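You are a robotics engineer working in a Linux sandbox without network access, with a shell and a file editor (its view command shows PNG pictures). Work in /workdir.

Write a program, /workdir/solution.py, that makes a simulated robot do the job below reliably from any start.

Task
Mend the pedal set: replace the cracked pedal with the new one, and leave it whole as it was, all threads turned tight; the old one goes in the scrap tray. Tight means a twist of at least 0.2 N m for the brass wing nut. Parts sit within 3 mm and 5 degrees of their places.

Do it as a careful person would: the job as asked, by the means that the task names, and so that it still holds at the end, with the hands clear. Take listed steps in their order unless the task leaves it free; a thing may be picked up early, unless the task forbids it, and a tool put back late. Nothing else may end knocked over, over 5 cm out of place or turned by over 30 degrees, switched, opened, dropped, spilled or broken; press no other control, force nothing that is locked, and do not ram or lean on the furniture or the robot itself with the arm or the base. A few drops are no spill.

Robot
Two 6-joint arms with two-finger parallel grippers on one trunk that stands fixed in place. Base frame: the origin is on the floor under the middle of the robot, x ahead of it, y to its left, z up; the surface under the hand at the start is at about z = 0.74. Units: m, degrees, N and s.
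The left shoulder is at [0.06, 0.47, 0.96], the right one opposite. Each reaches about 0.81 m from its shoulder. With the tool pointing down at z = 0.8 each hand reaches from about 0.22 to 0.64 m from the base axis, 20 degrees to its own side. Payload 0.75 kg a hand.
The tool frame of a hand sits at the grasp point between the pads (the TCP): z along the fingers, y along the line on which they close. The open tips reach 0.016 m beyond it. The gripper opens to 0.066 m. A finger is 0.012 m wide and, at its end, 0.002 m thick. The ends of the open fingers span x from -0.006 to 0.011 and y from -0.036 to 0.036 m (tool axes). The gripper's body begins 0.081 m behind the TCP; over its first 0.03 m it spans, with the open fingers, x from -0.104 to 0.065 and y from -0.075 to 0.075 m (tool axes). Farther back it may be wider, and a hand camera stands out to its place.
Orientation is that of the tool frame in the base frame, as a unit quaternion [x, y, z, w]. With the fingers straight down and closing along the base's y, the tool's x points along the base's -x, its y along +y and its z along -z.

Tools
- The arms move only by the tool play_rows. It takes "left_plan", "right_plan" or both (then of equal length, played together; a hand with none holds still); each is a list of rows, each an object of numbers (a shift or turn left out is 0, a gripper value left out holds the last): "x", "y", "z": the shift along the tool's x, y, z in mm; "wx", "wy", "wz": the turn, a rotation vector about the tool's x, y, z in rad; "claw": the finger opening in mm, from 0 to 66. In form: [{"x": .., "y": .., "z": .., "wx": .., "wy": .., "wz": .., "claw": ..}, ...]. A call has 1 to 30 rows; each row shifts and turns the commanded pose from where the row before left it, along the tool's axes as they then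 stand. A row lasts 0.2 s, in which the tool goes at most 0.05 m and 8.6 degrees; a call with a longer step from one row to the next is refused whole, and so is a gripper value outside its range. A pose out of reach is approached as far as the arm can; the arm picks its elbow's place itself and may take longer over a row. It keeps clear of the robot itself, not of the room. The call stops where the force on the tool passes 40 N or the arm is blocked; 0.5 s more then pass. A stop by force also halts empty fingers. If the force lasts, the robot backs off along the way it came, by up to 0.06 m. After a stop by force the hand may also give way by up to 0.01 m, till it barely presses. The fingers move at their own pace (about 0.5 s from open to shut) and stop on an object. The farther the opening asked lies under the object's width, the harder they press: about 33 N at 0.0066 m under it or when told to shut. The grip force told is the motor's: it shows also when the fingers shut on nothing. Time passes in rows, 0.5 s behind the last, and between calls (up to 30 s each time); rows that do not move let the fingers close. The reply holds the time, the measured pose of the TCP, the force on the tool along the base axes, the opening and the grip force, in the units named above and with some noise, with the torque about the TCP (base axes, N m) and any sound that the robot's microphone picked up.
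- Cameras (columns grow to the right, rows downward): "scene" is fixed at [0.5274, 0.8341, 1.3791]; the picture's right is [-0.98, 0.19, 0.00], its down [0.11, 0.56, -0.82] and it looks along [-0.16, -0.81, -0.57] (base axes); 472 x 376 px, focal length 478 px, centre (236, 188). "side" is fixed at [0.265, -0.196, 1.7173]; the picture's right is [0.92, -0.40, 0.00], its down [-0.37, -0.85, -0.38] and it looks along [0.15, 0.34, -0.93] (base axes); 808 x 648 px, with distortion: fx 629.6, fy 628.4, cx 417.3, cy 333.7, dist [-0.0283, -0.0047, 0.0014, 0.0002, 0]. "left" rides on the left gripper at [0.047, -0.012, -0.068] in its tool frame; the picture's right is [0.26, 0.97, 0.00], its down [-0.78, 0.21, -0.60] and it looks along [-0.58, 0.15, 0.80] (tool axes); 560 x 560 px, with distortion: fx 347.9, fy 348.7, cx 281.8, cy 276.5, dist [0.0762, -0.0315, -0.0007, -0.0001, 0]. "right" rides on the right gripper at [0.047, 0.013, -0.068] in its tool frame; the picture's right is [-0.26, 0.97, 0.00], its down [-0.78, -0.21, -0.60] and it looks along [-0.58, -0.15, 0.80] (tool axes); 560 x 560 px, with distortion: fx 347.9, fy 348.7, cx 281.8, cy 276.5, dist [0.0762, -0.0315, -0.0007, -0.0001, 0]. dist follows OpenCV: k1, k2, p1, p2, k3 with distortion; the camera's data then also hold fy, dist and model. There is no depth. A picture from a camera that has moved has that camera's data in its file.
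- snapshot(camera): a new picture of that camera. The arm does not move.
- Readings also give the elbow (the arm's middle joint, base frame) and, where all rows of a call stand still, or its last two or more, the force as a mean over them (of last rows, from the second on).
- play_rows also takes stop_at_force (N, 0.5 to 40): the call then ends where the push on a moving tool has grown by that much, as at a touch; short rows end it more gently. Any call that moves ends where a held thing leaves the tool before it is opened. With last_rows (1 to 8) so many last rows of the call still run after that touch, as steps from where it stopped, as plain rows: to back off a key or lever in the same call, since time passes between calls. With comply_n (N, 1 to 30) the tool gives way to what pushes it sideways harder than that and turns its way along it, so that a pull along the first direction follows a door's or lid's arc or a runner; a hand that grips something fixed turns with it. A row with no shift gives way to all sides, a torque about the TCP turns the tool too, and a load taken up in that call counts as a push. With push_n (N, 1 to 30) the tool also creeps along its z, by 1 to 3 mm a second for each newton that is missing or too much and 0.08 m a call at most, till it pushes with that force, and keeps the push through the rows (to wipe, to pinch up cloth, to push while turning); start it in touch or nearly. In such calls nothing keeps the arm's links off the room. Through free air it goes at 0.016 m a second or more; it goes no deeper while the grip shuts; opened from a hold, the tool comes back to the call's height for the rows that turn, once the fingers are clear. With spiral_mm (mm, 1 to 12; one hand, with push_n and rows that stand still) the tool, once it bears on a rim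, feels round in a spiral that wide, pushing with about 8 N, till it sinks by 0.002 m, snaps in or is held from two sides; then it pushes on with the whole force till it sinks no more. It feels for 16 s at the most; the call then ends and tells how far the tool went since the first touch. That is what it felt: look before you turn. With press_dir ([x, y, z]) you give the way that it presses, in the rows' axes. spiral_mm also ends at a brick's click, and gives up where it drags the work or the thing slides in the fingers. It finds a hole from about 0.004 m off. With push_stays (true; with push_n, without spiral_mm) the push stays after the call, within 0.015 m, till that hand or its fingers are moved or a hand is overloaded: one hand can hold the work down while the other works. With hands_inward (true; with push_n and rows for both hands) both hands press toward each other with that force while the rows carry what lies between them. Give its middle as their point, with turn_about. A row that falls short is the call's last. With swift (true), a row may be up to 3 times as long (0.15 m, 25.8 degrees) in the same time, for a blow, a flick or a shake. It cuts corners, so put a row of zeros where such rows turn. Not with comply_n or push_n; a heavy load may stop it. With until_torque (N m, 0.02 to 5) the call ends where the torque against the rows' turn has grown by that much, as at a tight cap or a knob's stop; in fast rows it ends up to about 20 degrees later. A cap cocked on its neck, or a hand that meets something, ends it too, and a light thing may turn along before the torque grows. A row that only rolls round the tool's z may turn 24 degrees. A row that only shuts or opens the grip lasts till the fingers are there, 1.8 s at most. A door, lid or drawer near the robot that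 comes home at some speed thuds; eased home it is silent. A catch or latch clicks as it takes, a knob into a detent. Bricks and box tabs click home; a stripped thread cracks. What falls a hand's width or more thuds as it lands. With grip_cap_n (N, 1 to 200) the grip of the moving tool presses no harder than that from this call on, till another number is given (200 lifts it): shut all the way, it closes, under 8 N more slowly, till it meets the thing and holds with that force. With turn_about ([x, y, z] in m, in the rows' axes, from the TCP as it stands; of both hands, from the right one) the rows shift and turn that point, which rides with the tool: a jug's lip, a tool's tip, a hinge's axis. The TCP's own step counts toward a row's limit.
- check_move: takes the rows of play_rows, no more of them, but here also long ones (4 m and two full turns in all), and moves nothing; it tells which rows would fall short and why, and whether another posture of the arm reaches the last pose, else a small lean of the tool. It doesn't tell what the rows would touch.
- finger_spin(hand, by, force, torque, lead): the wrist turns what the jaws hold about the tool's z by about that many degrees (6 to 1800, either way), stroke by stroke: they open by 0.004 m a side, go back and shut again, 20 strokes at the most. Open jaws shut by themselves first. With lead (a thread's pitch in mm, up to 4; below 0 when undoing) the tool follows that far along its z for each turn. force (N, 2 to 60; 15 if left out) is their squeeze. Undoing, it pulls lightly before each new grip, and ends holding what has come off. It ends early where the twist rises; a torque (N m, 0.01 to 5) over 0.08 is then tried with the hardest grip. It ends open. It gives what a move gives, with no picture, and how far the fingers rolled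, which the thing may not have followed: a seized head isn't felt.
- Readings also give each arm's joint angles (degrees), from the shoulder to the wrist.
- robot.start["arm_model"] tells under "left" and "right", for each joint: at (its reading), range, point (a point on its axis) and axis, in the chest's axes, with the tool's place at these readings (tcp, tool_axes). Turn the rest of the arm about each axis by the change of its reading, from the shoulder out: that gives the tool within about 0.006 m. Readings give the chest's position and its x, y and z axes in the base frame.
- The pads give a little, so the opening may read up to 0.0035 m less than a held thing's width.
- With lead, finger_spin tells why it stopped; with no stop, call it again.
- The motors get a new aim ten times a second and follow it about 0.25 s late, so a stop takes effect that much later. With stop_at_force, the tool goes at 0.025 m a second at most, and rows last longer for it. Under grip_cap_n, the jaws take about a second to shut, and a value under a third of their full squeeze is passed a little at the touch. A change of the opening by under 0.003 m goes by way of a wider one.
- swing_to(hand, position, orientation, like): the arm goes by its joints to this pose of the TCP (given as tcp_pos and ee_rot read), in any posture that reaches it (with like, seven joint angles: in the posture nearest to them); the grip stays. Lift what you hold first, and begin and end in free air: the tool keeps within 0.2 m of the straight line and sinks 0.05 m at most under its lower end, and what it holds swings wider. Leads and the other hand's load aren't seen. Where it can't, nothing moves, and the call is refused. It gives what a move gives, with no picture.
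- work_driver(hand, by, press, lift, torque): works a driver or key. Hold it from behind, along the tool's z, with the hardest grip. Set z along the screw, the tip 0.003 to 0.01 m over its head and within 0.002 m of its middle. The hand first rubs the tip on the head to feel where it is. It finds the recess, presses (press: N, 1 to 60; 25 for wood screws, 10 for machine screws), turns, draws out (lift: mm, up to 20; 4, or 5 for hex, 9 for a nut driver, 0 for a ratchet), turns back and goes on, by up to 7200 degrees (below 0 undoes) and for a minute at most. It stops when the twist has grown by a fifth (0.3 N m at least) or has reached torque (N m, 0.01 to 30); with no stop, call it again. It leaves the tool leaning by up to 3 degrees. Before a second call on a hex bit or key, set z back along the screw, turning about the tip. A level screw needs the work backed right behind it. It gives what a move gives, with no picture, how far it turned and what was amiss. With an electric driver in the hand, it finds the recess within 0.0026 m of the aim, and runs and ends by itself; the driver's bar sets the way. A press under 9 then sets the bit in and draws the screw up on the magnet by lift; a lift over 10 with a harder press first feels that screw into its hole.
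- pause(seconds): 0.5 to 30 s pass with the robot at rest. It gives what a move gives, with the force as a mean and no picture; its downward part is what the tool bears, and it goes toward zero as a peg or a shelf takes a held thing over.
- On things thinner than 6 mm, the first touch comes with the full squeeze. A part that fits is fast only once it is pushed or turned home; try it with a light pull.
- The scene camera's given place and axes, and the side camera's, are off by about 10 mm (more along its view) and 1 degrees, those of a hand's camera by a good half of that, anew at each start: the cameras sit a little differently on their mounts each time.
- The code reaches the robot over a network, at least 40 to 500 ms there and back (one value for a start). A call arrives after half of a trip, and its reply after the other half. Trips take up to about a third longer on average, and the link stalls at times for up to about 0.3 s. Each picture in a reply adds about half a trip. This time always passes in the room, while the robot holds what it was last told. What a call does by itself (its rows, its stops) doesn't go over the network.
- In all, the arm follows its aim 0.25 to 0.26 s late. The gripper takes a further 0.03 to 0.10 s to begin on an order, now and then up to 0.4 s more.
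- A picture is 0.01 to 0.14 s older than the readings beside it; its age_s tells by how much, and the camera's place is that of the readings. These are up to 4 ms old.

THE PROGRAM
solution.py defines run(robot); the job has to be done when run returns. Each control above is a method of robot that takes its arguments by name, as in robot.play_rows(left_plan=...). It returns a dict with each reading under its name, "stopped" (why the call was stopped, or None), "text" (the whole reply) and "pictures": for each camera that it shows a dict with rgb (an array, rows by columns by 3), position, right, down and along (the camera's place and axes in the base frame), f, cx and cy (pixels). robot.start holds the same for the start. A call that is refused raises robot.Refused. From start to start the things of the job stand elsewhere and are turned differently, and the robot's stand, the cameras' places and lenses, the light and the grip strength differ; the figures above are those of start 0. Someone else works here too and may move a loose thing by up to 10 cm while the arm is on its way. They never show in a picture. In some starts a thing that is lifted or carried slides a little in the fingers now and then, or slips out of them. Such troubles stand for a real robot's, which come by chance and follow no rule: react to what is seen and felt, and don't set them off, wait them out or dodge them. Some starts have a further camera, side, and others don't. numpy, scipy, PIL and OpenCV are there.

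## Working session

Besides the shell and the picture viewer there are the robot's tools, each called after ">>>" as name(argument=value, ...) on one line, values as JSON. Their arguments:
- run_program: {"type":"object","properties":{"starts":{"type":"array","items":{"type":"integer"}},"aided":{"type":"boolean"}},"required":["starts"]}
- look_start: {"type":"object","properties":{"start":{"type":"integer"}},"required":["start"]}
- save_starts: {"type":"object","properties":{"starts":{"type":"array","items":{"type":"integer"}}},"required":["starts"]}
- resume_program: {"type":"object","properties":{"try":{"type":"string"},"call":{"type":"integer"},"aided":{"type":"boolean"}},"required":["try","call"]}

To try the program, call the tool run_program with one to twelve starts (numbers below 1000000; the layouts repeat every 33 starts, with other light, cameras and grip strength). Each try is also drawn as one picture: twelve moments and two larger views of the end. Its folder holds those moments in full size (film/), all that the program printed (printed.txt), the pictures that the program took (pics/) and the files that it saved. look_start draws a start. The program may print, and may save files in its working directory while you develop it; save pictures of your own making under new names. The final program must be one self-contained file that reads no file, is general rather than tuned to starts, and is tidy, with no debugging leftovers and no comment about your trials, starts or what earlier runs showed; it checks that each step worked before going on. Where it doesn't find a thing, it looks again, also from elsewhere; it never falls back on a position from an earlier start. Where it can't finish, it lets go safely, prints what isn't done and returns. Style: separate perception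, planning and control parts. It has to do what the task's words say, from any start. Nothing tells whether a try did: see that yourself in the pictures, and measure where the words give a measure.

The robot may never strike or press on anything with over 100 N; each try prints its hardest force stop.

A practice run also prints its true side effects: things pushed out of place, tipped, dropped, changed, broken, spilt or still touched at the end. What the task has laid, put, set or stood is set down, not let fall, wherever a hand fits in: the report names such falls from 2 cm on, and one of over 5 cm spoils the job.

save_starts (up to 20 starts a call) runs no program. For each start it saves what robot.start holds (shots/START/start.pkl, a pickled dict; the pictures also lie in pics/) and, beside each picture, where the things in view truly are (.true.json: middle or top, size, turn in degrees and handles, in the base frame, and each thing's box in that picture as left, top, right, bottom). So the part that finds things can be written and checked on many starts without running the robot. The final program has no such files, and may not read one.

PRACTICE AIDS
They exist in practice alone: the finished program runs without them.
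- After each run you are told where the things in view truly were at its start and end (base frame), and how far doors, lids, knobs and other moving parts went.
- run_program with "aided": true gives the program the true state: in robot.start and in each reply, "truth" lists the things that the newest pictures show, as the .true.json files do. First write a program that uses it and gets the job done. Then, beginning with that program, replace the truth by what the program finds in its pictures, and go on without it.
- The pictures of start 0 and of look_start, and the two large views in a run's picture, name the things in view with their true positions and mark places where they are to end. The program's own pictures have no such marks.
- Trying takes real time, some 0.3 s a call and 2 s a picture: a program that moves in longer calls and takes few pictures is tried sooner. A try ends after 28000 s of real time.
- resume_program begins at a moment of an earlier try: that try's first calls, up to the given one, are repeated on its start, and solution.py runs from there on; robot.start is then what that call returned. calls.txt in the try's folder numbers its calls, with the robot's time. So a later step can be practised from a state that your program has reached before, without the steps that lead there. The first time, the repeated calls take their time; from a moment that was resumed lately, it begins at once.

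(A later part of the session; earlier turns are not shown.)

View /workdir/runs/039_start41/film.png

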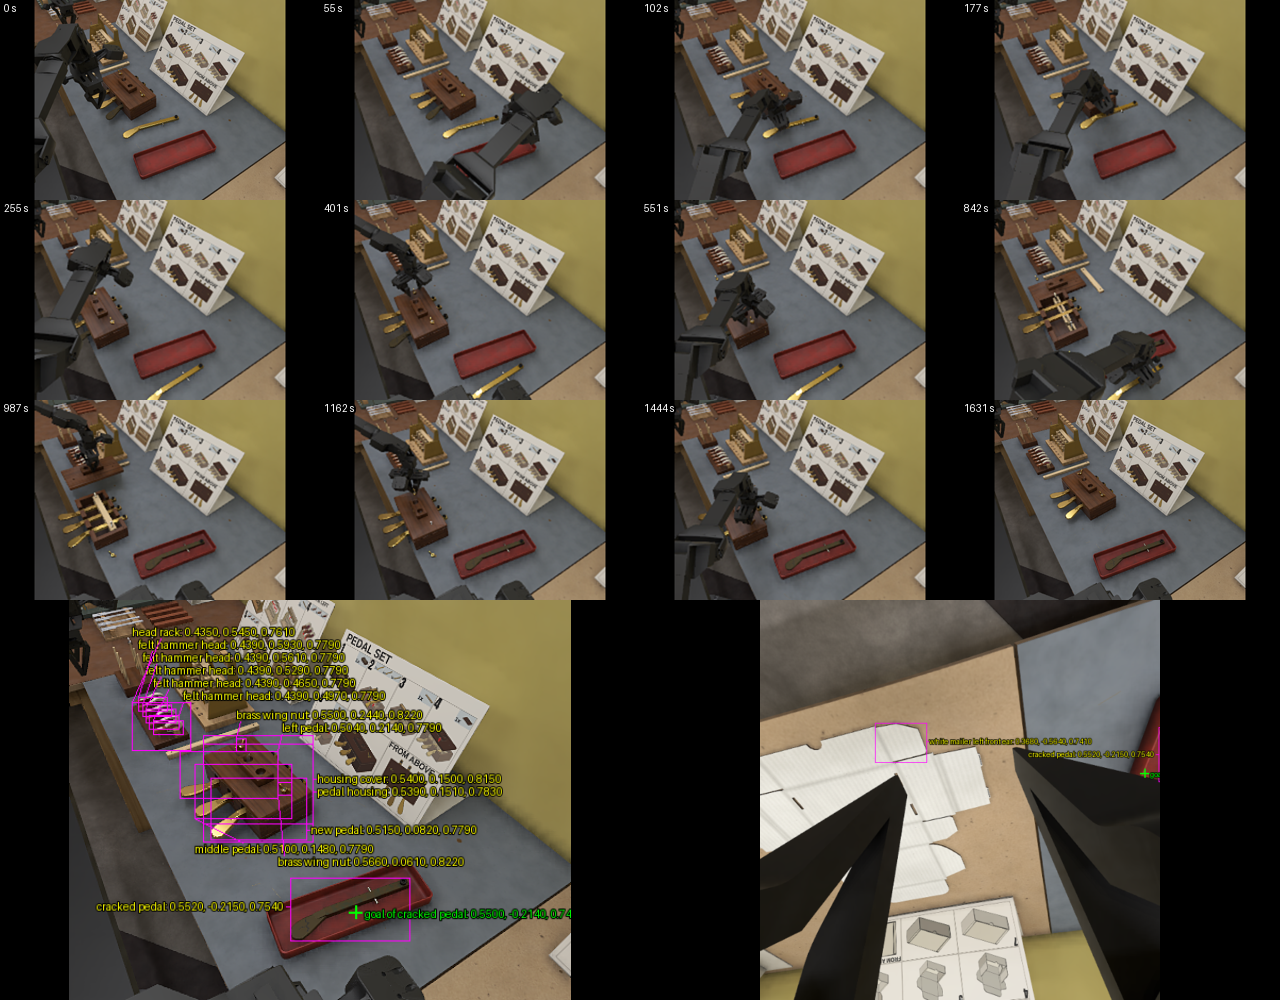

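```bash
cd /workdir && cp -r src src_bak7 && cat src/a_geometry.py src/b_vision.py
```

```text
# ======================================================================================
# Geometry
# ======================================================================================

UP = np.array([0.0, 0.0, 1.0])
DOWN_AXES = np.diag([-1.0, 1.0, -1.0])
rad = np.radians


def unit(v):
    v = np.asarray(v, float)
    return v / np.maximum(np.linalg.norm(v, axis=-1, keepdims=True), 1e-12)


def norm(v):
    return float(np.linalg.norm(v))


def wrap(angle, period=2 * np.pi):
    return (angle + period / 2) % period - period / 2


def rotation(vector):
    return cv2.Rodrigues(np.asarray(vector, float))[0]


def rotvec(R):
    return Rotation.from_matrix(R).as_rotvec()


def frame(R=None, p=(0, 0, 0)):
    T = np.eye(4)
    T[:3, 3] = p
    if R is not None:
        T[:3, :3] = R
    return T


def shift(x=0.0, y=0.0, z=0.0):
    return frame(None, (x, y, z))


def level(x, y, z, yaw):
    """The frame of a thing that stands upright."""
    return frame(rotation([0, 0, yaw]), (x, y, z))


def downward(p, yaw=0.0, pitch=0.0):
    """A tool pose with the fingers down; a positive pitch leans the wrist toward `yaw`."""
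    return frame(rotation([0, 0, yaw]) @ rotation([0, pitch, 0]) @ DOWN_AXES, p)


def raised(T, by):
    return shift(z=by) @ T


def twist(v):
    return frame(rotation(v[3:6]), v[:3])


def untwist(T):
    return np.r_[T[:3, 3], rotvec(T[:3, :3])]


def inv(T):
    return frame(T[:3, :3].T, -T[:3, :3].T @ T[:3, 3])


def apply(T, points):
    return np.asarray(points, float) @ T[:3, :3].T + T[:3, 3]


def yaw_of(T):
    return float(np.arctan2(T[1, 0], T[0, 0]))


def tilt_of(T):
    return float(np.arccos(np.clip(T[2, 2], -1, 1)))


def blend(A, B, t):
    """The pose a share `t` of the way from A to B."""
    turn = rotvec(A[:3, :3].T @ B[:3, :3])
    return frame(A[:3, :3] @ rotation(turn * t), A[:3, 3] + t * (B[:3, 3] - A[:3, 3]))


class Chain:
    """Kinematics of one arm, from the model in robot.start."""

    JOINTS = [0, 1, 3, 4, 5, 6]

    def __init__(self, model, chest):
        pick = self.JOINTS
        self.axes = unit(np.array(model["axis"])[pick]) @ chest[:3, :3].T
        self.points = apply(chest, np.array(model["point"])[pick])
        self.zero = rad(model["at"])[pick]
        self.limits = rad(model["range"])[pick]
        axes = Rotation.from_matrix(np.array(model["tool_axes"]).T).as_matrix()
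        self.tool = chest @ frame(axes, model["tcp"])
        self.shoulder = self.points[1]
        self.span = norm(self.points[2] - self.points[1]) + norm(self.points[4] - self.points[2])
        self.hand_length = norm(self.tool[:3, 3] - self.points[4])
        self.roll_sense = np.sign(self.axes[5] @ self.tool[:3, 2])

    def forward(self, q, jacobian=False):
        T, axes, points = np.eye(4), [], []
        for axis, point, angle in zip(self.axes, self.points, q - self.zero):
            axes.append(T[:3, :3] @ axis)
            points.append(T[:3, :3] @ point + T[:3, 3])
            R = rotation(axis * angle)
            T = T @ frame(R, point - R @ point)
        T = T @ self.tool
        if not jacobian:
            return T
        return T, np.vstack([np.cross(axes, T[:3, 3] - points).T, np.array(axes).T])

    def inverse(self, T, q):
        """The joint angles for T that are reached from `q`."""
        q = q.copy()
        for _ in range(40):
            F, J = self.forward(q, True)
            error = np.r_[T[:3, 3] - F[:3, 3], rotvec(T[:3, :3] @ F[:3, :3].T)]
            if abs(error).max() < 2e-6:
                break
            step = np.linalg.solve(J.T @ J + 1e-7 * np.eye(6), J.T @ error)
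            q += step / max(1.0, abs(step).max() / 0.5)
            q[2] = max(q[2], 0.02)
        return q

    def roll_to(self, q, T):
        """`q` with the last joint turned so that the tool's x is nearest to that of T."""
        return q + np.eye(6)[5] * self.roll_sense * yaw_of(inv(self.forward(q)) @ T)

    def stretch(self, T):
        """The distance from the shoulder to the wrist, less the most it can be."""
        return norm(apply(T, [0, 0, -self.hand_length]) - self.shoulder) - self.span

    def within_reach(self, T):
        """The pose, drawn toward the shoulder as far as need be."""
        way = unit(apply(T, [0, 0, -self.hand_length]) - self.shoulder)
        return shift(*(-way * max(0.0, self.stretch(T) + 0.002))) @ T


# ======================================================================================
# Perception: pictures, outline models and fitting one to the other
# ======================================================================================

BRIGHTER = unit([1, 1, 1])
BLUER = unit([-1, 0, 1])
LESS_GOLDEN = unit([-1, -0.2, 0.55])
REDDER = unit([2, -1, -1])
ANY = np.zeros(3)


def sample(image, uv):
    """The image at real-valued pixel places of any array shape."""
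    uv = np.asarray(uv, np.float32)
    flat = uv.reshape(-1, 2)
    count = len(flat)
    grid = np.concatenate([flat, np.zeros((1024 - count % 1024, 2), np.float32)])
    values = cv2.remap(image, grid.reshape(-1, 1024, 2), None, cv2.INTER_LINEAR,
                       borderMode=cv2.BORDER_REPLICATE)
    return values.reshape((-1,) + image.shape[2:])[:count].reshape(uv.shape[:-1] + image.shape[2:])


class View:
    """One picture with its lens and its camera's pose (camera to base)."""

    def __init__(self, picture):
        self.rgb = picture["rgb"]
        self.focal = np.array([picture["f"], picture.get("fy", picture["f"])])
        self.centre = np.array([picture["cx"], picture["cy"]])
        self.dist = np.array(picture.get("dist", np.zeros(5)), float)
        axes = np.stack([picture["right"], picture["down"], picture["along"]], 1)
        self.pose = frame(Rotation.from_matrix(axes).as_matrix(), picture["position"])
        self.image = cv2.GaussianBlur(self.rgb.astype(np.float32), (0, 0), 0.7)
        self.front = 0.0                # the x of the bench's front edge, once that is known
        self.clear()

    def clear(self):
        self.free = np.zeros(self.rgb.shape[:2], np.float32)
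        self.free[3:-3, 3:-3] = 1

    def pixels(self, points):
        """Pixel places of points in camera axes."""
        z = np.maximum(points[..., 2], 1e-3)
        x, y = points[..., 0] / z, points[..., 1] / z
        k1, k2, p1, p2, k3 = self.dist
        r2 = np.minimum(x * x + y * y, 2.0)
        gain = 1 + r2 * (k1 + r2 * (k2 + r2 * k3))
        bent = np.stack([x * gain + 2 * p1 * x * y + p2 * (r2 + 2 * x * x),
                         y * gain + p1 * (r2 + 2 * y * y) + 2 * p2 * x * y], -1)
        return bent * self.focal + self.centre

    def project(self, points):
        return self.pixels(apply(inv(self.pose), points))

    def rays(self):
        """For each pixel the way in which it looks, in base axes."""
        flat = (np.moveaxis(np.indices(self.free.shape)[::-1], 0, -1) - self.centre) / self.focal
        r2 = (flat ** 2).sum(2, keepdims=True)
        flat /= 1 + r2 * (self.dist[0] + r2 * self.dist[1])
        return np.dstack([flat, np.ones(self.free.shape)]) @ self.pose[:3, :3].T

    def hide(self, outline, margin=4):
        """Leave the inside of a pixel polygon out of all further measuring."""
        mask = np.zeros(self.free.shape, np.uint8)
        cv2.fillPoly(mask, [np.clip(outline, -5000, 5000).astype(np.int32)], 1)
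        self.free *= 1 - cv2.dilate(mask, np.ones((2 * margin + 1,) * 2, np.uint8))

    def edges(self, uv, normal, reach, contrast, count=3):
        """The strongest edges along each normal: their offsets in pixels, and the trust in them."""
        steps = np.arange(-reach - 2.5, reach + 2.51, 0.5)
        line = uv[:, None] + steps[None, :, None] * normal[:, None]
        side = np.c_[-normal[:, 1], normal[:, 0]][:, None]
        profile = sum(sample(self.image, line + k * side) for k in (-1.2, 0, 1.2)) / 3
        slope = np.linalg.norm(profile[:, 2:] - profile[:, :-2], axis=2)
        before, at, after = slope[:, 1:-3], slope[:, 2:-2], slope[:, 3:-1]
        change = np.log((profile[:, 6:] + 10) / (profile[:, :-6] + 10))
        strength = np.where(contrast.any(1)[:, None], (change * contrast[:, None]).sum(2),
                            np.linalg.norm(change, axis=2) * 0.6)
        strength = strength * ((at > before) & (at >= after))
        offset = steps[3:-3] + 0.25 * (before - after) / np.minimum(before - 2 * at + after, -1e-6)
        best = np.argsort(-strength, 1)[:, :count]
        strength = np.take_along_axis(strength, best, 1)
        rank = np.where(contrast.any(1)[:, None], strength / np.maximum(strength[:, :1], 0.01), 1)
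        trust = np.clip(strength / 0.25, 0, 1) * (strength > 0.045) * rank
        return np.take_along_axis(offset, best, 1), trust


class Shape:
    """Points on the edges of a thing, with the two faces that meet at each, and its solids.

    An edge is used where it is an outline (one face seen), a `crease` also where both are
    seen. `contrast` tells how the colour changes from the inside out, if that is known.
    """

    def __init__(self):
        self.table = np.zeros((0, 18))
        self.solids = []

    @property
    def points(self):
        return self.table[:, :3]

    @property
    def corners(self):
        """The eight corners of each solid."""
        picks = np.array(list(np.ndindex(2, 2, 2)))
        return np.array([solid[picks, [0, 1, 2]] for solid in self.solids])

    def plain(self):
        """The same shape, with nothing assumed about what lies round it."""
        shape = Shape().include(self)
        shape.table[:, 12:15] = ANY
        return shape

    def keep(self, which):
        self.table = self.table[which]

    def add(self, points, tangent, face_a, face_b, bevel=0.0, crease=False, contrast=ANY,
            weight=1.0):
        count = len(points)
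        columns = [np.broadcast_to(v, (count, 3))
                   for v in (points, unit(tangent), unit(face_a), unit(face_b), contrast)]
        extra = np.broadcast_to([bevel, crease, weight], (count, 3))
        self.table = np.vstack([self.table, np.hstack(columns + [extra])])

    def line(self, start, end, face_a, face_b, step=0.005, **kind):
        start, end = np.array(start, float), np.array(end, float)
        count = max(1, int(round(norm(end - start) / step)))
        points = start + ((np.arange(count) + 0.5) / count)[:, None] * (end - start)
        self.add(points, end - start, face_a, face_b, **kind)

    def prism(self, outline, low, high, parts="tb", gloss=0.0, **kind):
        """Top (t), upright (s) and bottom (b) edges over an anticlockwise outline.

        A wall that is seen at less than the angle `gloss` mirrors the bench, and does not show.
        """
        outline = np.array(outline, float)
        along = unit(np.roll(outline, -1, 0) - outline)
        faces = np.c_[along[:, 1], -along[:, 0], np.full(len(outline), -gloss)]
        for i, (a, b) in enumerate(zip(outline, np.roll(outline, -1, 0))):
            if "t" in parts:
                self.line([*a, high], [*b, high], faces[i], UP, **kind)
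            if "b" in parts:
                self.line([*a, low], [*b, low], faces[i], -UP, **kind)
            if "s" in parts:
                self.line([*a, low], [*a, high], faces[i - 1], faces[i], **kind)

    def box(self, low, high, parts="tsb", gloss=0.0, **kind):
        (x0, y0, z0), (x1, y1, z1) = low, high
        self.prism([(x0, y0), (x1, y0), (x1, y1), (x0, y1)], z0, z1, parts, gloss, **kind)
        self.solids.append(np.array([low, high], float))

    def ring(self, centre, radius, count, hole=False, face=UP, **kind):
        angle = np.arange(count) * 2 * np.pi / count
        out = np.c_[np.cos(angle), np.sin(angle), np.zeros(count)]
        self.add(np.array(centre) + radius * out, np.cross(UP, out), face, -out if hole else out,
                 **kind)

    def include(self, other, T=np.eye(4)):
        """Take in another shape, shifted or turned by right angles."""
        table = other.table.copy()
        table[:, :12] = (table[:, :12].reshape(-1, 4, 3) @ T[:3, :3].T).reshape(-1, 12)
        table[:, :3] += T[:3, 3]
        self.table = np.vstack([self.table, table])
        self.solids += [np.sort(apply(T, solid), 0) for solid in other.solids]
        return self

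    def hidden(self, points, eye):
        """Which of the points lie behind one of the solids."""
        if not self.solids or not len(points):
            return np.zeros(len(points), bool)
        low, high = np.array(self.solids).transpose(1, 0, 2)[:, :, None]
        ray = unit(eye - points)
        ray = np.where(abs(ray) < 1e-9, 1e-9, ray)
        a, b = (low + 0.0006 - points) / ray, (high - 0.0006 - points) / ray
        near, far = np.minimum(a, b).max(2), np.maximum(a, b).min(2)
        return ((near < far) & (far > 0.002) & (near < norm(eye - points[0]))).any(0)

    def outline(self, view, to_camera, everywhere=False):
        """The edge points that the view shows: points, pixels, outward normals, table rows."""
        eye = inv(to_camera)[:3, 3]
        t = self.table
        ray = unit(eye - t[:, :3])
        a, b = (ray * t[:, 6:9]).sum(1), (ray * t[:, 9:12]).sum(1)
        rim = a * b < 0
        keep = rim | ((t[:, 16] > 0) & (a > 0))
        t, ray, rim = t[keep], ray[keep], rim[keep]
        corner = t[:, 6:9] + t[:, 9:12]
        out = unit(np.cross(t[:, 3:6], ray))
        lean = np.where(rim, (out * corner).sum(1), (out * t[:, 9:12]).sum(1))
        out *= np.where(lean < 0, -1, 1)[:, None]
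        points = t[:, :3] + t[:, 15:16] * (np.where(rim[:, None], out, unit(corner)) - corner)
        in_camera = apply(to_camera, points)
        uv = view.pixels(in_camera)
        along = unit(view.pixels(apply(to_camera, points + 1e-4 * t[:, 3:6])) - uv)
        normal = np.c_[along[:, 1], -along[:, 0]]
        outward = view.pixels(apply(to_camera, points + 1e-4 * out)) - uv
        normal *= np.where((outward * normal).sum(1) < 0, -1, 1)[:, None]
        seen = ((sample(view.free, uv) > 0.9) | everywhere) & (in_camera[:, 2] > 0.02)
        seen[seen] = ~self.hidden(t[seen, :3], eye)
        return points[seen], uv[seen], normal[seen], t[seen]


class Fit(NamedTuple):
    x: np.ndarray         # the fitted numbers
    share: float          # how much of the outline in sight lies on an edge
    count: int            # how many points do
    spread: np.ndarray    # standard deviation of each number
    shares: list          # the share in each view
    placings: list        # the shape's frame in each view's camera axes


def refine(views, shape, place, start, prior, reaches=(10, 6, 4, 2.5, 2), mean=None,
           jitter=(0.0003, 0.0012)):
    """Fit numbers x so that the shape, placed by place(x, view) in camera axes, lies on edges.

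    `prior` is the standard deviation of x about `mean`; each view may also be off by `jitter`.
    """
    size = len(start)
    x = np.r_[start, np.zeros(6 * len(views))]
    centre = np.r_[start if mean is None else mean, np.zeros(6 * len(views))]
    stiffness = 1 / np.r_[prior, np.tile(np.repeat(jitter, 3), len(views))] ** 2

    def placed(values, k):
        return twist(values[size + 6 * k:size + 6 * k + 6]) @ place(values[:size], views[k])

    for reach in reaches:
        found = []
        for k, view in enumerate(views):
            points, uv, normal, rows = shape.outline(view, placed(x, k))
            offset, strength = view.edges(uv, normal, reach, rows[:, 12:15])
            T = place(x[:size], view)
            chain = np.stack([untwist(place(x[:size] + 1e-6 * e, view) @ inv(T)) / 1e-6
                              for e in np.eye(size)], 1)
            found.append((points, uv, normal, offset, strength, rows[:, 17], chain))
        for scale in (reach / 2, reach / 3, reach / 4, reach / 5):
            H, g, hits = np.diag(stiffness), stiffness * (centre - x), []
            for k, (points, uv, normal, offset, strength, weight, chain) in enumerate(found):
                P = apply(placed(x, k), points)
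                gap = offset - ((views[k].pixels(P) - uv) * normal).sum(1)[:, None]
                score = strength / (1 + (gap / scale) ** 2)
                pick = np.arange(len(P)), score.argmax(1)
                gap, w = gap[pick], score[pick] * weight / max(scale, 0.6) ** 2
                hits.append((abs(gap) < 1.2) & (strength[pick] > 0))
                slope = normal * views[k].focal / P[:, 2:]
                slope = np.c_[slope, -(slope * P[:, :2]).sum(1) / P[:, 2]]
                J6 = np.c_[slope, np.cross(P, slope)]
                J = np.c_[J6 @ chain, J6]
                columns = np.r_[np.arange(size), size + 6 * k + np.arange(6)]
                H[np.ix_(columns, columns)] += J.T @ (J * w[:, None])
                g[columns] += J.T @ (w * gap)
            x = x + np.linalg.solve(H, g)
    every = np.concatenate(hits)
    return Fit(x[:size], float(every.sum() / max(len(every), 1)), int(every.sum()),
               np.sqrt(np.diag(np.linalg.inv(H)))[:size],
               [float(h.sum() / max(len(h), 1)) for h in hits],
               [placed(x, k) for k in range(len(views))])
```

```bash
cd /workdir && cat src/c_models.py src/d_gone.py src/e_hand_eye.py src/g_scene.py
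```

```text
# ======================================================================================
# Perception: what the things look like
# ======================================================================================

# A finger's outline against the picture, as (x, distance out from the pad, z) in tool axes:
# across the tip, back along the pad's far side, and back along the near outer side.
FINGER_EDGES = np.array([[[0.0069, 0.0001, 0.0166], [-0.0041, 0.0001, 0.0163]],
                         [[-0.0022, 0.0001, 0.0158], [-0.0254, 0.0065, -0.0482]],
                         [[0.0080, 0.0025, 0.0158], [0.0175, 0.0225, -0.0312]]])
FINGER_TIP, OPEN = 0.016, 0.066
BENCH = 0.74

# The pedal set in its own frame: x to the player's right, y to the back, z up from the bench.
HALF_LENGTH, HALF_WIDTH = 0.125, 0.0675
PEDAL_SEAT, BAR_SEAT, RIM_TOP, COVER_TOP = 0.029, 0.044, 0.056, 0.072
STUD_TOP, HANDLE_TOP = 0.086, 0.0944
STUD_X, PIVOT_Y = 0.092, 0.018
SLOTS = (-0.06, 0.0, 0.06)
SLOT = SLOTS[-1]                    # the new pedal bends to the right, so this is its slot
PITCH, THREAD = 0.001, 0.007        # THREAD: how far over its seat a nut comes free
TRAY_FLOOR = 0.004
VARNISH = rad(8)


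def camera_mount(hand):
    """Where a hand's camera is meant to sit (camera to tool)."""
    side = 1 if hand == "right" else -1
    along = unit([-0.5770, -0.1526 * side, 0.8023])
    right = unit([-0.1526 * side, 0.5770, 0])
    return frame(np.stack([right, np.cross(along, right), along], 1),
                 [0.0474, 0.0125 * side, -0.0675])


def finger_edges(width, side):
    edges = FINGER_EDGES.copy()
    edges[..., 1] = side * (edges[..., 1] + width / 2)
    return edges


def finger_shape(width):
    shape = Shape()
    for side in (-1, 1):
        tip, far, near = finger_edges(width, side)
        inward = np.array([0, -side, 0])
        for edge, out, first, last, count in ((tip, inward, 0.15, 0.85, 6),
                                              (far, inward, 0.04, 1.0, 24),
                                              (near, np.array([1, 0, 0]), 0.04, 1.0, 20)):
            points = edge[0] + np.linspace(first, last, count)[:, None] * (edge[1] - edge[0])
            facing = unit([0.047, 0, -0.068] - points)
            shape.add(points, edge[1] - edge[0], facing, out, crease=True,
                      contrast=BRIGHTER)
    return shape


def circle(radius, count):
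    angle = np.arange(count) * 2 * np.pi / count
    return radius * np.c_[np.cos(angle), np.sin(angle)]


def nut_shape():
    radius, height, thickness = 0.0065, 0.0098, 0.0014
    shape = Shape()
    shape.ring([0, 0, height], radius, 20, bevel=0.0005, crease=True)
    shape.ring([0, 0, 0], radius, 20, face=-UP, bevel=0.0005)
    shape.ring([0, 0, height], 0.0034, 12, hole=True, crease=True, contrast=-BRIGHTER)
    shape.prism(circle(radius, 20), 0, height, "s", step=0.002)
    shape.box([-0.0055, -0.0055, 0], [0.0055, 0.0055, height], "")
    wing = Shape()
    wing.prism([(0.006, 0.003), (0.0118, 0.005), (0.0183, 0.0126), (0.0187, 0.017),
                (0.015, 0.0193), (0.010, 0.018), (0.0055, height)], -thickness, thickness,
               "tsb", step=0.002)
    wing.keep(wing.points[:, 0] > 0.0072)
    wing.box([0.006, 0.007, -thickness], [0.0175, 0.0175, thickness], "")
    for yaw in (0, np.pi):
        shape.include(wing, level(0, 0, 0, yaw) @ frame(rotation([np.pi / 2, 0, 0])))
    return shape


def pad_solids(bend):
    """A pedal's foot pad, bent to the right (1), to the left (-1) or straight (0)."""
    shape = Shape()
    for middle, half, front, back in ((0.003, 0.0095, -0.102, -0.082), (0.008, 0.014, -0.122, -0.102),
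                                      (0.0135, 0.0165, -0.14, -0.122), (0.016, 0.013, -0.152, -0.14)):
        shape.box([bend * middle - half, front, 0], [bend * middle + half, back, 0.0064], "")
    return shape


def pedal_shape():
    """The right-hand pedal; x = 0 runs along its shank, y is that of the housing."""
    shape = Shape()
    shape.box([-0.008, -0.082, 0], [0.008, 0.0933, 0.0125], "tb", bevel=0.0005,
              contrast=LESS_GOLDEN)
    shape.keep(shape.points[:, 1] > -0.081)
    shape.ring([0, 0.0822, 0.0205], 0.0067, 16, bevel=0.0005)
    shape.box([-0.005, 0.077, 0.0125], [0.005, 0.087, 0.0205], "")
    pad = Shape()
    pad.prism([(-0.0073, -0.0823), (-0.0061, -0.121), (-0.0021, -0.1373), (0.0033, -0.1485),
               (0.0097, -0.1532), (0.0215, -0.1532), (0.030, -0.147), (0.0317, -0.1387),
               (0.0275, -0.1222), (0.0074, -0.0823)], 0, 0.0064, bevel=0.001, step=0.004,
              contrast=LESS_GOLDEN)
    pad.keep(pad.points[:, 1] < -0.1)
    pad.include(pad_solids(1))
    pin = Shape()
    pin.prism(circle(0.0025, 12), 0.009, 0.019, "ts", step=0.002)
    pin.box([-0.002, -0.002, 0.008], [0.002, 0.002, 0.0185], "")
    for side in (-1, 1):
        shape.include(pin, frame(rotation([0, side * np.pi / 2, 0]), [0, PIVOT_Y, 0.006]))
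    return shape.include(pad)


def bar_shape():
    shape = Shape()
    shape.box([-0.106, -0.012, 0], [0.106, 0.012, 0.012], bevel=0.0003, contrast=-BRIGHTER,
              step=0.004)
    for x in (-STUD_X, STUD_X):
        shape.ring([x, 0, 0.012], 0.0033, 12, hole=True, crease=True, contrast=-BRIGHTER)
    return shape


def cover_shape(contrast=ANY):
    top, handle = COVER_TOP - RIM_TOP, HANDLE_TOP - RIM_TOP
    shape = Shape()
    shape.box([-HALF_LENGTH, -HALF_WIDTH, 0], [HALF_LENGTH, HALF_WIDTH, top], "tb",
              VARNISH, bevel=0.0025, contrast=contrast, step=0.006)
    shape.box([-0.0462, -0.021, top], [0.0462, 0.021, handle], "")
    for side in (-1, 1):
        shape.ring([side * 0.026, 0, handle], 0.0109, 24, hole=True, crease=True,
                   contrast=-BRIGHTER)
        shape.ring([side * STUD_X, PIVOT_Y, top], 0.0035, 12, hole=True, crease=True,
                   contrast=-BRIGHTER)
    return shape


def tray_shape():
    shape = Shape()
    for z, length, width, face in ((0.0254, 0.1507, 0.0478, UP), (0.004, 0.15, 0.0476, -UP)):
        for side in (-1, 1):
            shape.line([-0.138, side * width, z], [0.138, side * width, z], [0, side, 0], face,
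                       step=0.008, contrast=-REDDER, bevel=0.001)
            shape.line([side * length, -0.035, z], [side * length, 0.035, z], [side, 0, 0], face,
                       contrast=-REDDER, bevel=0.001)
    shape.box([-0.15, -0.0475, 0.004], [0.15, 0.0475, 0.0254], "")
    return shape


def housing_shape(cover=True, bar=True, empty_slot=None):
    """The housing with the parts that are in it."""
    shape = Shape()
    shape.prism([(-HALF_LENGTH, -HALF_WIDTH), (HALF_LENGTH, -HALF_WIDTH),
                 (HALF_LENGTH, HALF_WIDTH), (-HALF_LENGTH, HALF_WIDTH)], 0.0003, RIM_TOP, "sb",
                VARNISH, bevel=0.001, contrast=BLUER, step=0.006)
    for x in set(SLOTS) - {empty_slot}:
        shape.box([x - 0.008, -0.082, PEDAL_SEAT], [x + 0.008, 0.0933, 0.0425], "")
        shape.include(pad_solids(np.sign(x)), shift(x, 0, PEDAL_SEAT))
    for x in (-STUD_X, STUD_X):
        shape.box([x - 0.0025, PIVOT_Y - 0.0025, BAR_SEAT], [x + 0.0025, PIVOT_Y + 0.0025, STUD_TOP],
                  "")
    if cover:
        shape.box([-HALF_LENGTH, -HALF_WIDTH, 0], [HALF_LENGTH, HALF_WIDTH, RIM_TOP], "")
        lid = cover_shape(BLUER)
        lid.keep((lid.points[:, 2] > 0.001) & (abs(abs(lid.points[:, 0]) - STUD_X)
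                                               + abs(lid.points[:, 1] - PIVOT_Y) > 0.008))
        return shape.include(lid, shift(z=RIM_TOP))
    return shape.include(open_top_shape()).include(bar_shape() if bar else Shape(),
                                                   shift(0, PIVOT_Y, BAR_SEAT))


def open_top_shape():
    """The slotted walls and the bearing blocks, as they show with the cover off."""
    def between_slots(end, gap):
        cuts = [-end] + [x + side * gap for x in SLOTS for side in (-1, 1)] + [end]
        return zip(cuts[::2], cuts[1::2])

    shape = Shape()
    for left, right in between_slots(HALF_LENGTH, 0.0097):
        for front, back in ((-HALF_WIDTH, -0.05), (0.0525, HALF_WIDTH)):
            shape.box([left, front, 0], [right, back, RIM_TOP], "t", crease=True, bevel=0.0005)
    for left, right in ((-HALF_LENGTH, -0.11), (0.11, HALF_LENGTH)):
        shape.box([left, -0.05, 0], [right, 0.0525, RIM_TOP], "t", crease=True, bevel=0.0005)
    x, y = abs(shape.points[:, :2]).T
    shape.keep((x < 0.111) | (x > HALF_LENGTH - 0.001) | (y > HALF_WIDTH - 0.001))
    for left, right in between_slots(0.1066, 0.0087):
        shape.box([left, 0.006, 0], [right, 0.03, 0.0435], "t", crease=True, contrast=-BRIGHTER,
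                  step=0.004)
    shape.box([-HALF_LENGTH, -HALF_WIDTH, 0], [HALF_LENGTH, HALF_WIDTH, 0.012], "")
    return shape


@dataclass(eq=False)
class Kind:
    """A kind of loose thing, and how the fingers hold it."""
    shape: Shape
    period: float                   # the turn after which it is the same
    grip: np.ndarray = None         # the tool's pose in its frame
    width: float = 0.0              # the opening while it is held
    opening: float = 0.0            # the opening to come at it with
    alongs: tuple = (0.0,)          # how far from that grip it may be held for sliding it


NUT = Kind(nut_shape(), np.pi, downward([0, 0, 0.0205]), 0.0122, 0.03)
WINGS = replace(NUT, width=0.036, opening=0.054)        # a nut held across the tips of its wings
PEDAL = Kind(pedal_shape(), 2 * np.pi, downward([0, -0.015, 0.018], -np.pi / 2), 0.0156, 0.036,
             (-0.06, 0, 0.055, 0.075, 0.095))
BAR = Kind(bar_shape(), np.pi, downward([0, 0, 0.0185]), 0.0232, 0.044, (0, -0.05, 0.05, -0.09, 0.09))
COVER = Kind(cover_shape(), 2 * np.pi, downward([0, 0, 0.036]), 0.0418, OPEN, (0, -0.025, 0.025))
HOUSING = Kind(housing_shape(), 2 * np.pi, shift(z=RIM_TOP) @ COVER.grip, 0.0418, OPEN)
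TRAY = Kind(tray_shape(), np.pi)

# The nut's hub is an octagon, whose flats lie this far from the plane of the wings.
FLATS = rad(22.5)


# ======================================================================================
# Perception: finding a part that has fallen, and may lie anyhow
# ======================================================================================


def edge_nearness(view, blur):
    """For each of six directions, how near each pixel is to an edge that faces that way."""
    log = np.log(view.image + 10)
    slope = np.stack([cv2.Sobel(log, -1, 1, 0), cv2.Sobel(log, -1, 0, 1)], -1) / 8
    maps = []
    for x, y in circle(1, 12)[:6]:
        across, along = (np.linalg.norm(slope @ way, axis=2) for way in ([x, y], [-y, x]))
        edge = (across > 0.065) & (along < 0.5 * across) & (view.free > 0)
        distance = cv2.distanceTransform((~edge).astype(np.uint8), cv2.DIST_L2, 3)
        maps.append(1 / (1 + (distance / blur) ** 2))
    return np.where(view.free > 0, maps - 0.7 * np.mean(maps, 0), 0.1).astype(np.float32)


def edge_scores(view, nearness, shape, pose, shifts):
    """How well the shape's outline lies on edges, for the pose moved by each of the shifts."""
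    to_camera = inv(view.pose)
    points, _, normal, _ = shape.outline(view, to_camera @ pose, everywhere=True)
    pick = slice(None, None, len(points) // 40 + 1)
    ways = np.round(np.arctan2(normal[pick, 1], normal[pick, 0]) / rad(30)).astype(int) % 6
    moved = apply(to_camera @ pose, points[pick]) + (shifts @ to_camera[:3, :3].T)[:, None]
    uv = np.clip(view.pixels(moved.astype(np.float32)), 0, len(view.free) - 1).astype(int)
    return nearness[ways, uv[..., 1], uv[..., 0]].sum(1) / max(len(ways), 1)


def brassiest(views, spots, count):
    """Those of the spots at which all the views show yellow, or a glint."""
    def brass(view):
        log = np.log(view.image + 10)
        like = np.maximum(4 * log @ [-1, 2, -1], 4 * log[..., 1] - 21).clip(0, 1) * (log[..., 1] > 4)
        like = np.where(view.free > 0, cv2.GaussianBlur(like, (0, 0), 6), 0.1)
        return sample(like.astype(np.float32), view.project(spots)).clip(0.02, 0.4)

    return spots[np.argsort(-np.prod([brass(view) for view in views], 0))[:count]]


def rolled(kind, angle):
    """The frame of a pedal or the bar after a roll about its length."""
    return shift(z=0.006) @ frame(rotation(angle * kind.grip[:3, 0])) @ shift(z=-0.006)


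def attitudes(kind, yaw):
    """Ways in which a part may be turned after a fall."""
    if kind is NUT:
        return [level(0, 0, 0, turn) @ frame(rotation([roll, 0, 0])) @ level(0, 0, 0, spin)
                for turn in rad(np.arange(0, 360, 15))
                for roll, spin in rad([(0, 0), (180, 0), (92, 14), (92, -14)])]
    random = np.random.default_rng(0)
    turns = random.normal(0, rad([8, 8, 14]), (600, 3)) * random.uniform(0, 2, (600, 3))
    rolls = [0] * 300 + [-80, 80] * 150 * (kind is not COVER)
    return [level(0, 0, 0, yaw + turn[2]) @ frame(rotation([*turn[:2], 0])) @ rolled(kind, rad(roll))
            for turn, roll in zip(turns, rolls)]


def track_freely(views, shape, guess, leeway=0.01, reaches=(16, 12, 8, 5, 3, 2)):
    """The pose of a thing at any slant that is within a few millimetres of the guess."""
    fit = refine(views, shape, lambda x, view: inv(view.pose) @ guess @ twist(x), np.zeros(6),
                 [leeway] * 3 + [leeway * 20] * 3, reaches)
    return guess @ twist(fit.x), fit


def find_fallen(views, kind, near, radius):
    """The pose of a part that lies within the radius of `near`, at any height, or None."""
    shape, step = kind.shape.plain(), 0.004 if kind is NUT else 0.011
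    corners = shape.corners.reshape(-1, 3)
    middle = (corners.min(0) + corners.max(0)) / 2
    centre = np.r_[apply(near, middle)[:2], BENCH]
    shifts = np.concatenate([plane_grid([-radius] * 2, [radius] * 2, step, z).reshape(-1, 3)
                             for z in np.arange(0.006, HANDLE_TOP + 0.015, step)])
    if kind is NUT:
        shifts = brassiest(views, centre + shifts, 2000) - centre
    maps, starts = [edge_nearness(view, 800 * step) for view in views], []
    for turn in attitudes(kind, yaw_of(near)):
        pose = shift(*centre) @ turn @ shift(*-middle)
        above = shifts[shifts[:, 2] + apply(pose, corners)[:, 2].min() > BENCH - step]
        if len(above):
            scores = sum(edge_scores(*pair, shape, pose, above) for pair in zip(views, maps))
            starts.append((scores.max(), shift(*above[scores.argmax()]) @ pose))
    starts = [pose for _, pose in sorted(starts, key=lambda start: -start[0])[:30]]
    starts += [seen.pose for view in views if (seen := find(view, kind, upright(near), radius))]
    found = [track_freely(views, shape, pose) for pose in [near, *starts]]
    pose, fit = max(found, key=lambda item: item[1].share ** 2 * item[1].count)
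    if DEBUG: print('  fallen', pose[:3, 3] * 1e3, '%.0f %.0f' % tuple(np.degrees([yaw_of(pose), tilt_of(pose)])), '%.2f %d' % (fit.share, fit.count), np.array(fit.shares), sum(norm((p - pose)[:3, 3]) < .003 for p, _ in found), 'next %.2f' % max([f.share for p, f in found if norm((p - pose)[:3, 3]) > .01 and f.count > 60] + [0]))
    return pose if fit.share > 0.62 and fit.count > 70 else None


# ======================================================================================
# Perception: finding the cameras on the hands, and the joints' true zero
# ======================================================================================


def find_mount(hand, views, width):
    """Where the hand's camera truly sits (camera to tool), from the open fingers' outline."""
    meant, shape = camera_mount(hand), finger_shape(width)
    for view in views:
        view.clear()
    points, _, normal, _ = shape.outline(views[0], inv(meant))
    steps = np.arange(-0.02, 0.0201, 0.001)
    moves = np.stack(np.meshgrid(steps, steps, steps[::2]), -1).reshape(-1, 3)
    uv = views[0].pixels(apply(inv(meant), points)[None] - moves[:, None])
    bright = np.mean([np.log(view.image.max(2) + 8) for view in views], 0)
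    bright = cv2.GaussianBlur(bright, (0, 0), 2.5)
    inside = sample(views[0].free, uv)
    step = np.clip(sample(bright, uv + 5 * normal) - sample(bright, uv - 5 * normal), -0.3, 0.6)
    score = (step * inside).sum(1) / np.maximum(inside.sum(1), 60)

    def mount(x):
        return meant @ twist(x)

    fit = refine(views, shape, lambda x, view: inv(mount(x)),
                 np.r_[moves[score.argmax()], 0, 0, 0], [0.007] * 3 + [0.007] * 3,
                 mean=np.zeros(6), jitter=(1e-6, 1e-6))
    return mount(fit.x), fit


def hide_fingers(view, mount, width):
    for side in (-1, 1):
        _, far, near = finger_edges(width, side)
        t = np.linspace(0, 1, 12)[:, None]
        far = view.pixels(apply(inv(mount), far[0] + 1.1 * t * (far[1] - far[0])))
        near = view.pixels(apply(inv(mount), near[0] + 1.5 * t * (near[1] - near[0])))
        border = [[2500 * side, near[-1, 1]], [2500 * side, 3000], [far[-1, 0], 3000]]
        view.hide(np.vstack([far[::-1], near, border]))


# How far each joint may be from its reading; the first one only turns the arm's whole world.
OFFSET_SPREAD = rad([0.01, 0.4, 0.5, 1.5, 1.5, 2.5])


def find_offsets(chain, mount, known, views, kind, guess):
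    """The joints' offsets from their readings, from views of one thing on the bench, or None."""
    def standing(x):
        return level(x[6], x[7], BENCH, x[8])

    def place(x, view):
        return inv(chain.forward(view.joints + x[:6]) @ mount) @ standing(x)

    def misfit(x):
        return np.concatenate([(x[:6] - known) / OFFSET_SPREAD]
                              + [untwist(inv(seen.placing) @ place(x, view))
                                 / np.repeat([0.002, 0.012], 3) for view, seen in sightings])

    sightings = [(view, find(view, kind, guess, 0.06, rad(16), SHAKY)) for view in views]
    sightings = [(view, seen) for view, seen in sightings if seen]
    if len(sightings) < 4:
        return None
    mean = np.r_[known, guess[:2, 3], yaw_of(guess)]
    start = least_squares(misfit, mean, loss="soft_l1", x_scale=0.01).x
    fit = refine(views, kind.shape, place, start, np.r_[OFFSET_SPREAD, 1, 1, 1],
                 (10, 7, 5, 3, 2), mean=mean)
    if DEBUG: print('  offsets', len(sightings), np.degrees(start[:6]), np.degrees(fit.x[:6]), np.degrees(fit.spread[:6]), np.array(fit.shares))
    steady = np.mean(np.array(fit.shares) > 0.6) >= 0.8
    return (fit.x[:6], standing(fit.x)) if steady else None


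def first_joint_offsets(chains, poses):
    """The turns of the two arms' first joints that make them agree on a thing's pose, or None."""
    point, spread = poses[0][:3, 3], np.array([0.0015, 0.0015, 0.012])
    effects = [np.r_[np.cross(chain.axes[0], point - chain.points[0])[:2], chain.axes[0][2]]
               for chain in chains]
    A = np.c_[effects[0], -effects[1]] / spread[:, None]
    b = np.r_[(poses[1] - poses[0])[:2, 3], yaw_of(inv(poses[0]) @ poses[1])] / spread
    turns = np.linalg.solve(A.T @ A + np.eye(2) / rad(0.8) ** 2, A.T @ b)
    if DEBUG: print('  first joints', np.degrees(turns), b, A @ turns - b)
    return turns if norm(A @ turns - b) < 3 and abs(turns).max() < rad(3) else None


# ======================================================================================
# Perception: what is known of the scene
# ======================================================================================

KINDS = {"housing": HOUSING, "tray": TRAY, "cover": COVER, "bar": BAR, "left nut": NUT,
         "right nut": NUT, "old pedal": PEDAL, "new pedal": PEDAL}


class Scene:
    """Where the things lie, and which parts are in the housing."""

    def __init__(self):
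        self.bench = BenchMap()
        self.poses = {}
        self.seated = {"left nut", "right nut", "cover", "bar", "old pedal"}
        self.askew = {}                 # a seated part's frame in that of its place
        self.holds = {}                 # for a part that is to be held in another way than usual

    def seat(self, name):
        """The place of a part in the housing's frame."""
        if KINDS[name] is PEDAL:
            return shift(SLOT, 0, PEDAL_SEAT)
        return {"left nut": shift(-STUD_X, PIVOT_Y, COVER_TOP),
                "right nut": shift(STUD_X, PIVOT_Y, COVER_TOP),
                "cover": shift(0, 0, RIM_TOP), "bar": shift(0, PIVOT_Y, BAR_SEAT)}[name]

    def place(self, name):
        return self.poses["housing"] @ self.seat(name)

    def pose(self, name):
        if name in self.seated:
            return self.place(name) @ self.askew.get(name, np.eye(4))
        return self.poses[name]

    def twins(self, name):
        """The poses of the things that look like this one."""
        poses = [self.pose(other) for other in {*self.poses, *self.seated}
                 if other != name and KINDS[other] is KINDS[name]]
        if KINDS[name] is PEDAL:
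            poses += [self.poses["housing"] @ shift(x, 0, PEDAL_SEAT) for x in SLOTS if x != SLOT]
        return poses

    def forget(self, name):
        self.poses.pop(name, None)
        self.askew.pop(name, None)
        self.seated.discard(name)

    def note_fallen(self, name, pose):
        """Note that a part lies flat on the bench, back in its place, or in some other way."""
        self.forget(name)
        off, kind = inv(self.place(name)) @ pose, KINDS[name]
        if kind is NUT and norm(off[:2, 3]) < 0.003 and tilt_of(off) < rad(12):
            self.seated.add(name)
            self.askew[name] = level(0, 0, np.clip(off[2, 3], 0, THREAD), yaw_of(off))
        elif (norm(off[:3, 3]) < 0.003 and tilt_of(off) < rad(2)
              and abs(wrap(yaw_of(off), kind.period)) < rad(4)):
            self.seated.add(name)
        else:
            self.poses[name] = upright(pose) if lies_flat(pose) else pose
            self.bench.claim(kind.shape, pose)

    def in_tray(self, name):
        points = apply(inv(self.poses["tray"]) @ self.pose(name), KINDS[name].shape.points)
        return (abs(points[:, :2]) < TRAY.shape.solids[0][1, :2] + 0.002).all()

    def kind(self, name):
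        if name != "housing":
            return self.holds.get(name, KINDS[name])
        empty = None if self.seated & {"old pedal", "new pedal"} else SLOT
        return replace(HOUSING, shape=housing_shape("cover" in self.seated, "bar" in self.seated,
                                                    empty))

    def things(self, *but):
        return [(self.kind(name).shape, pose) for name, pose in self.poses.items()
                if name not in but]
```

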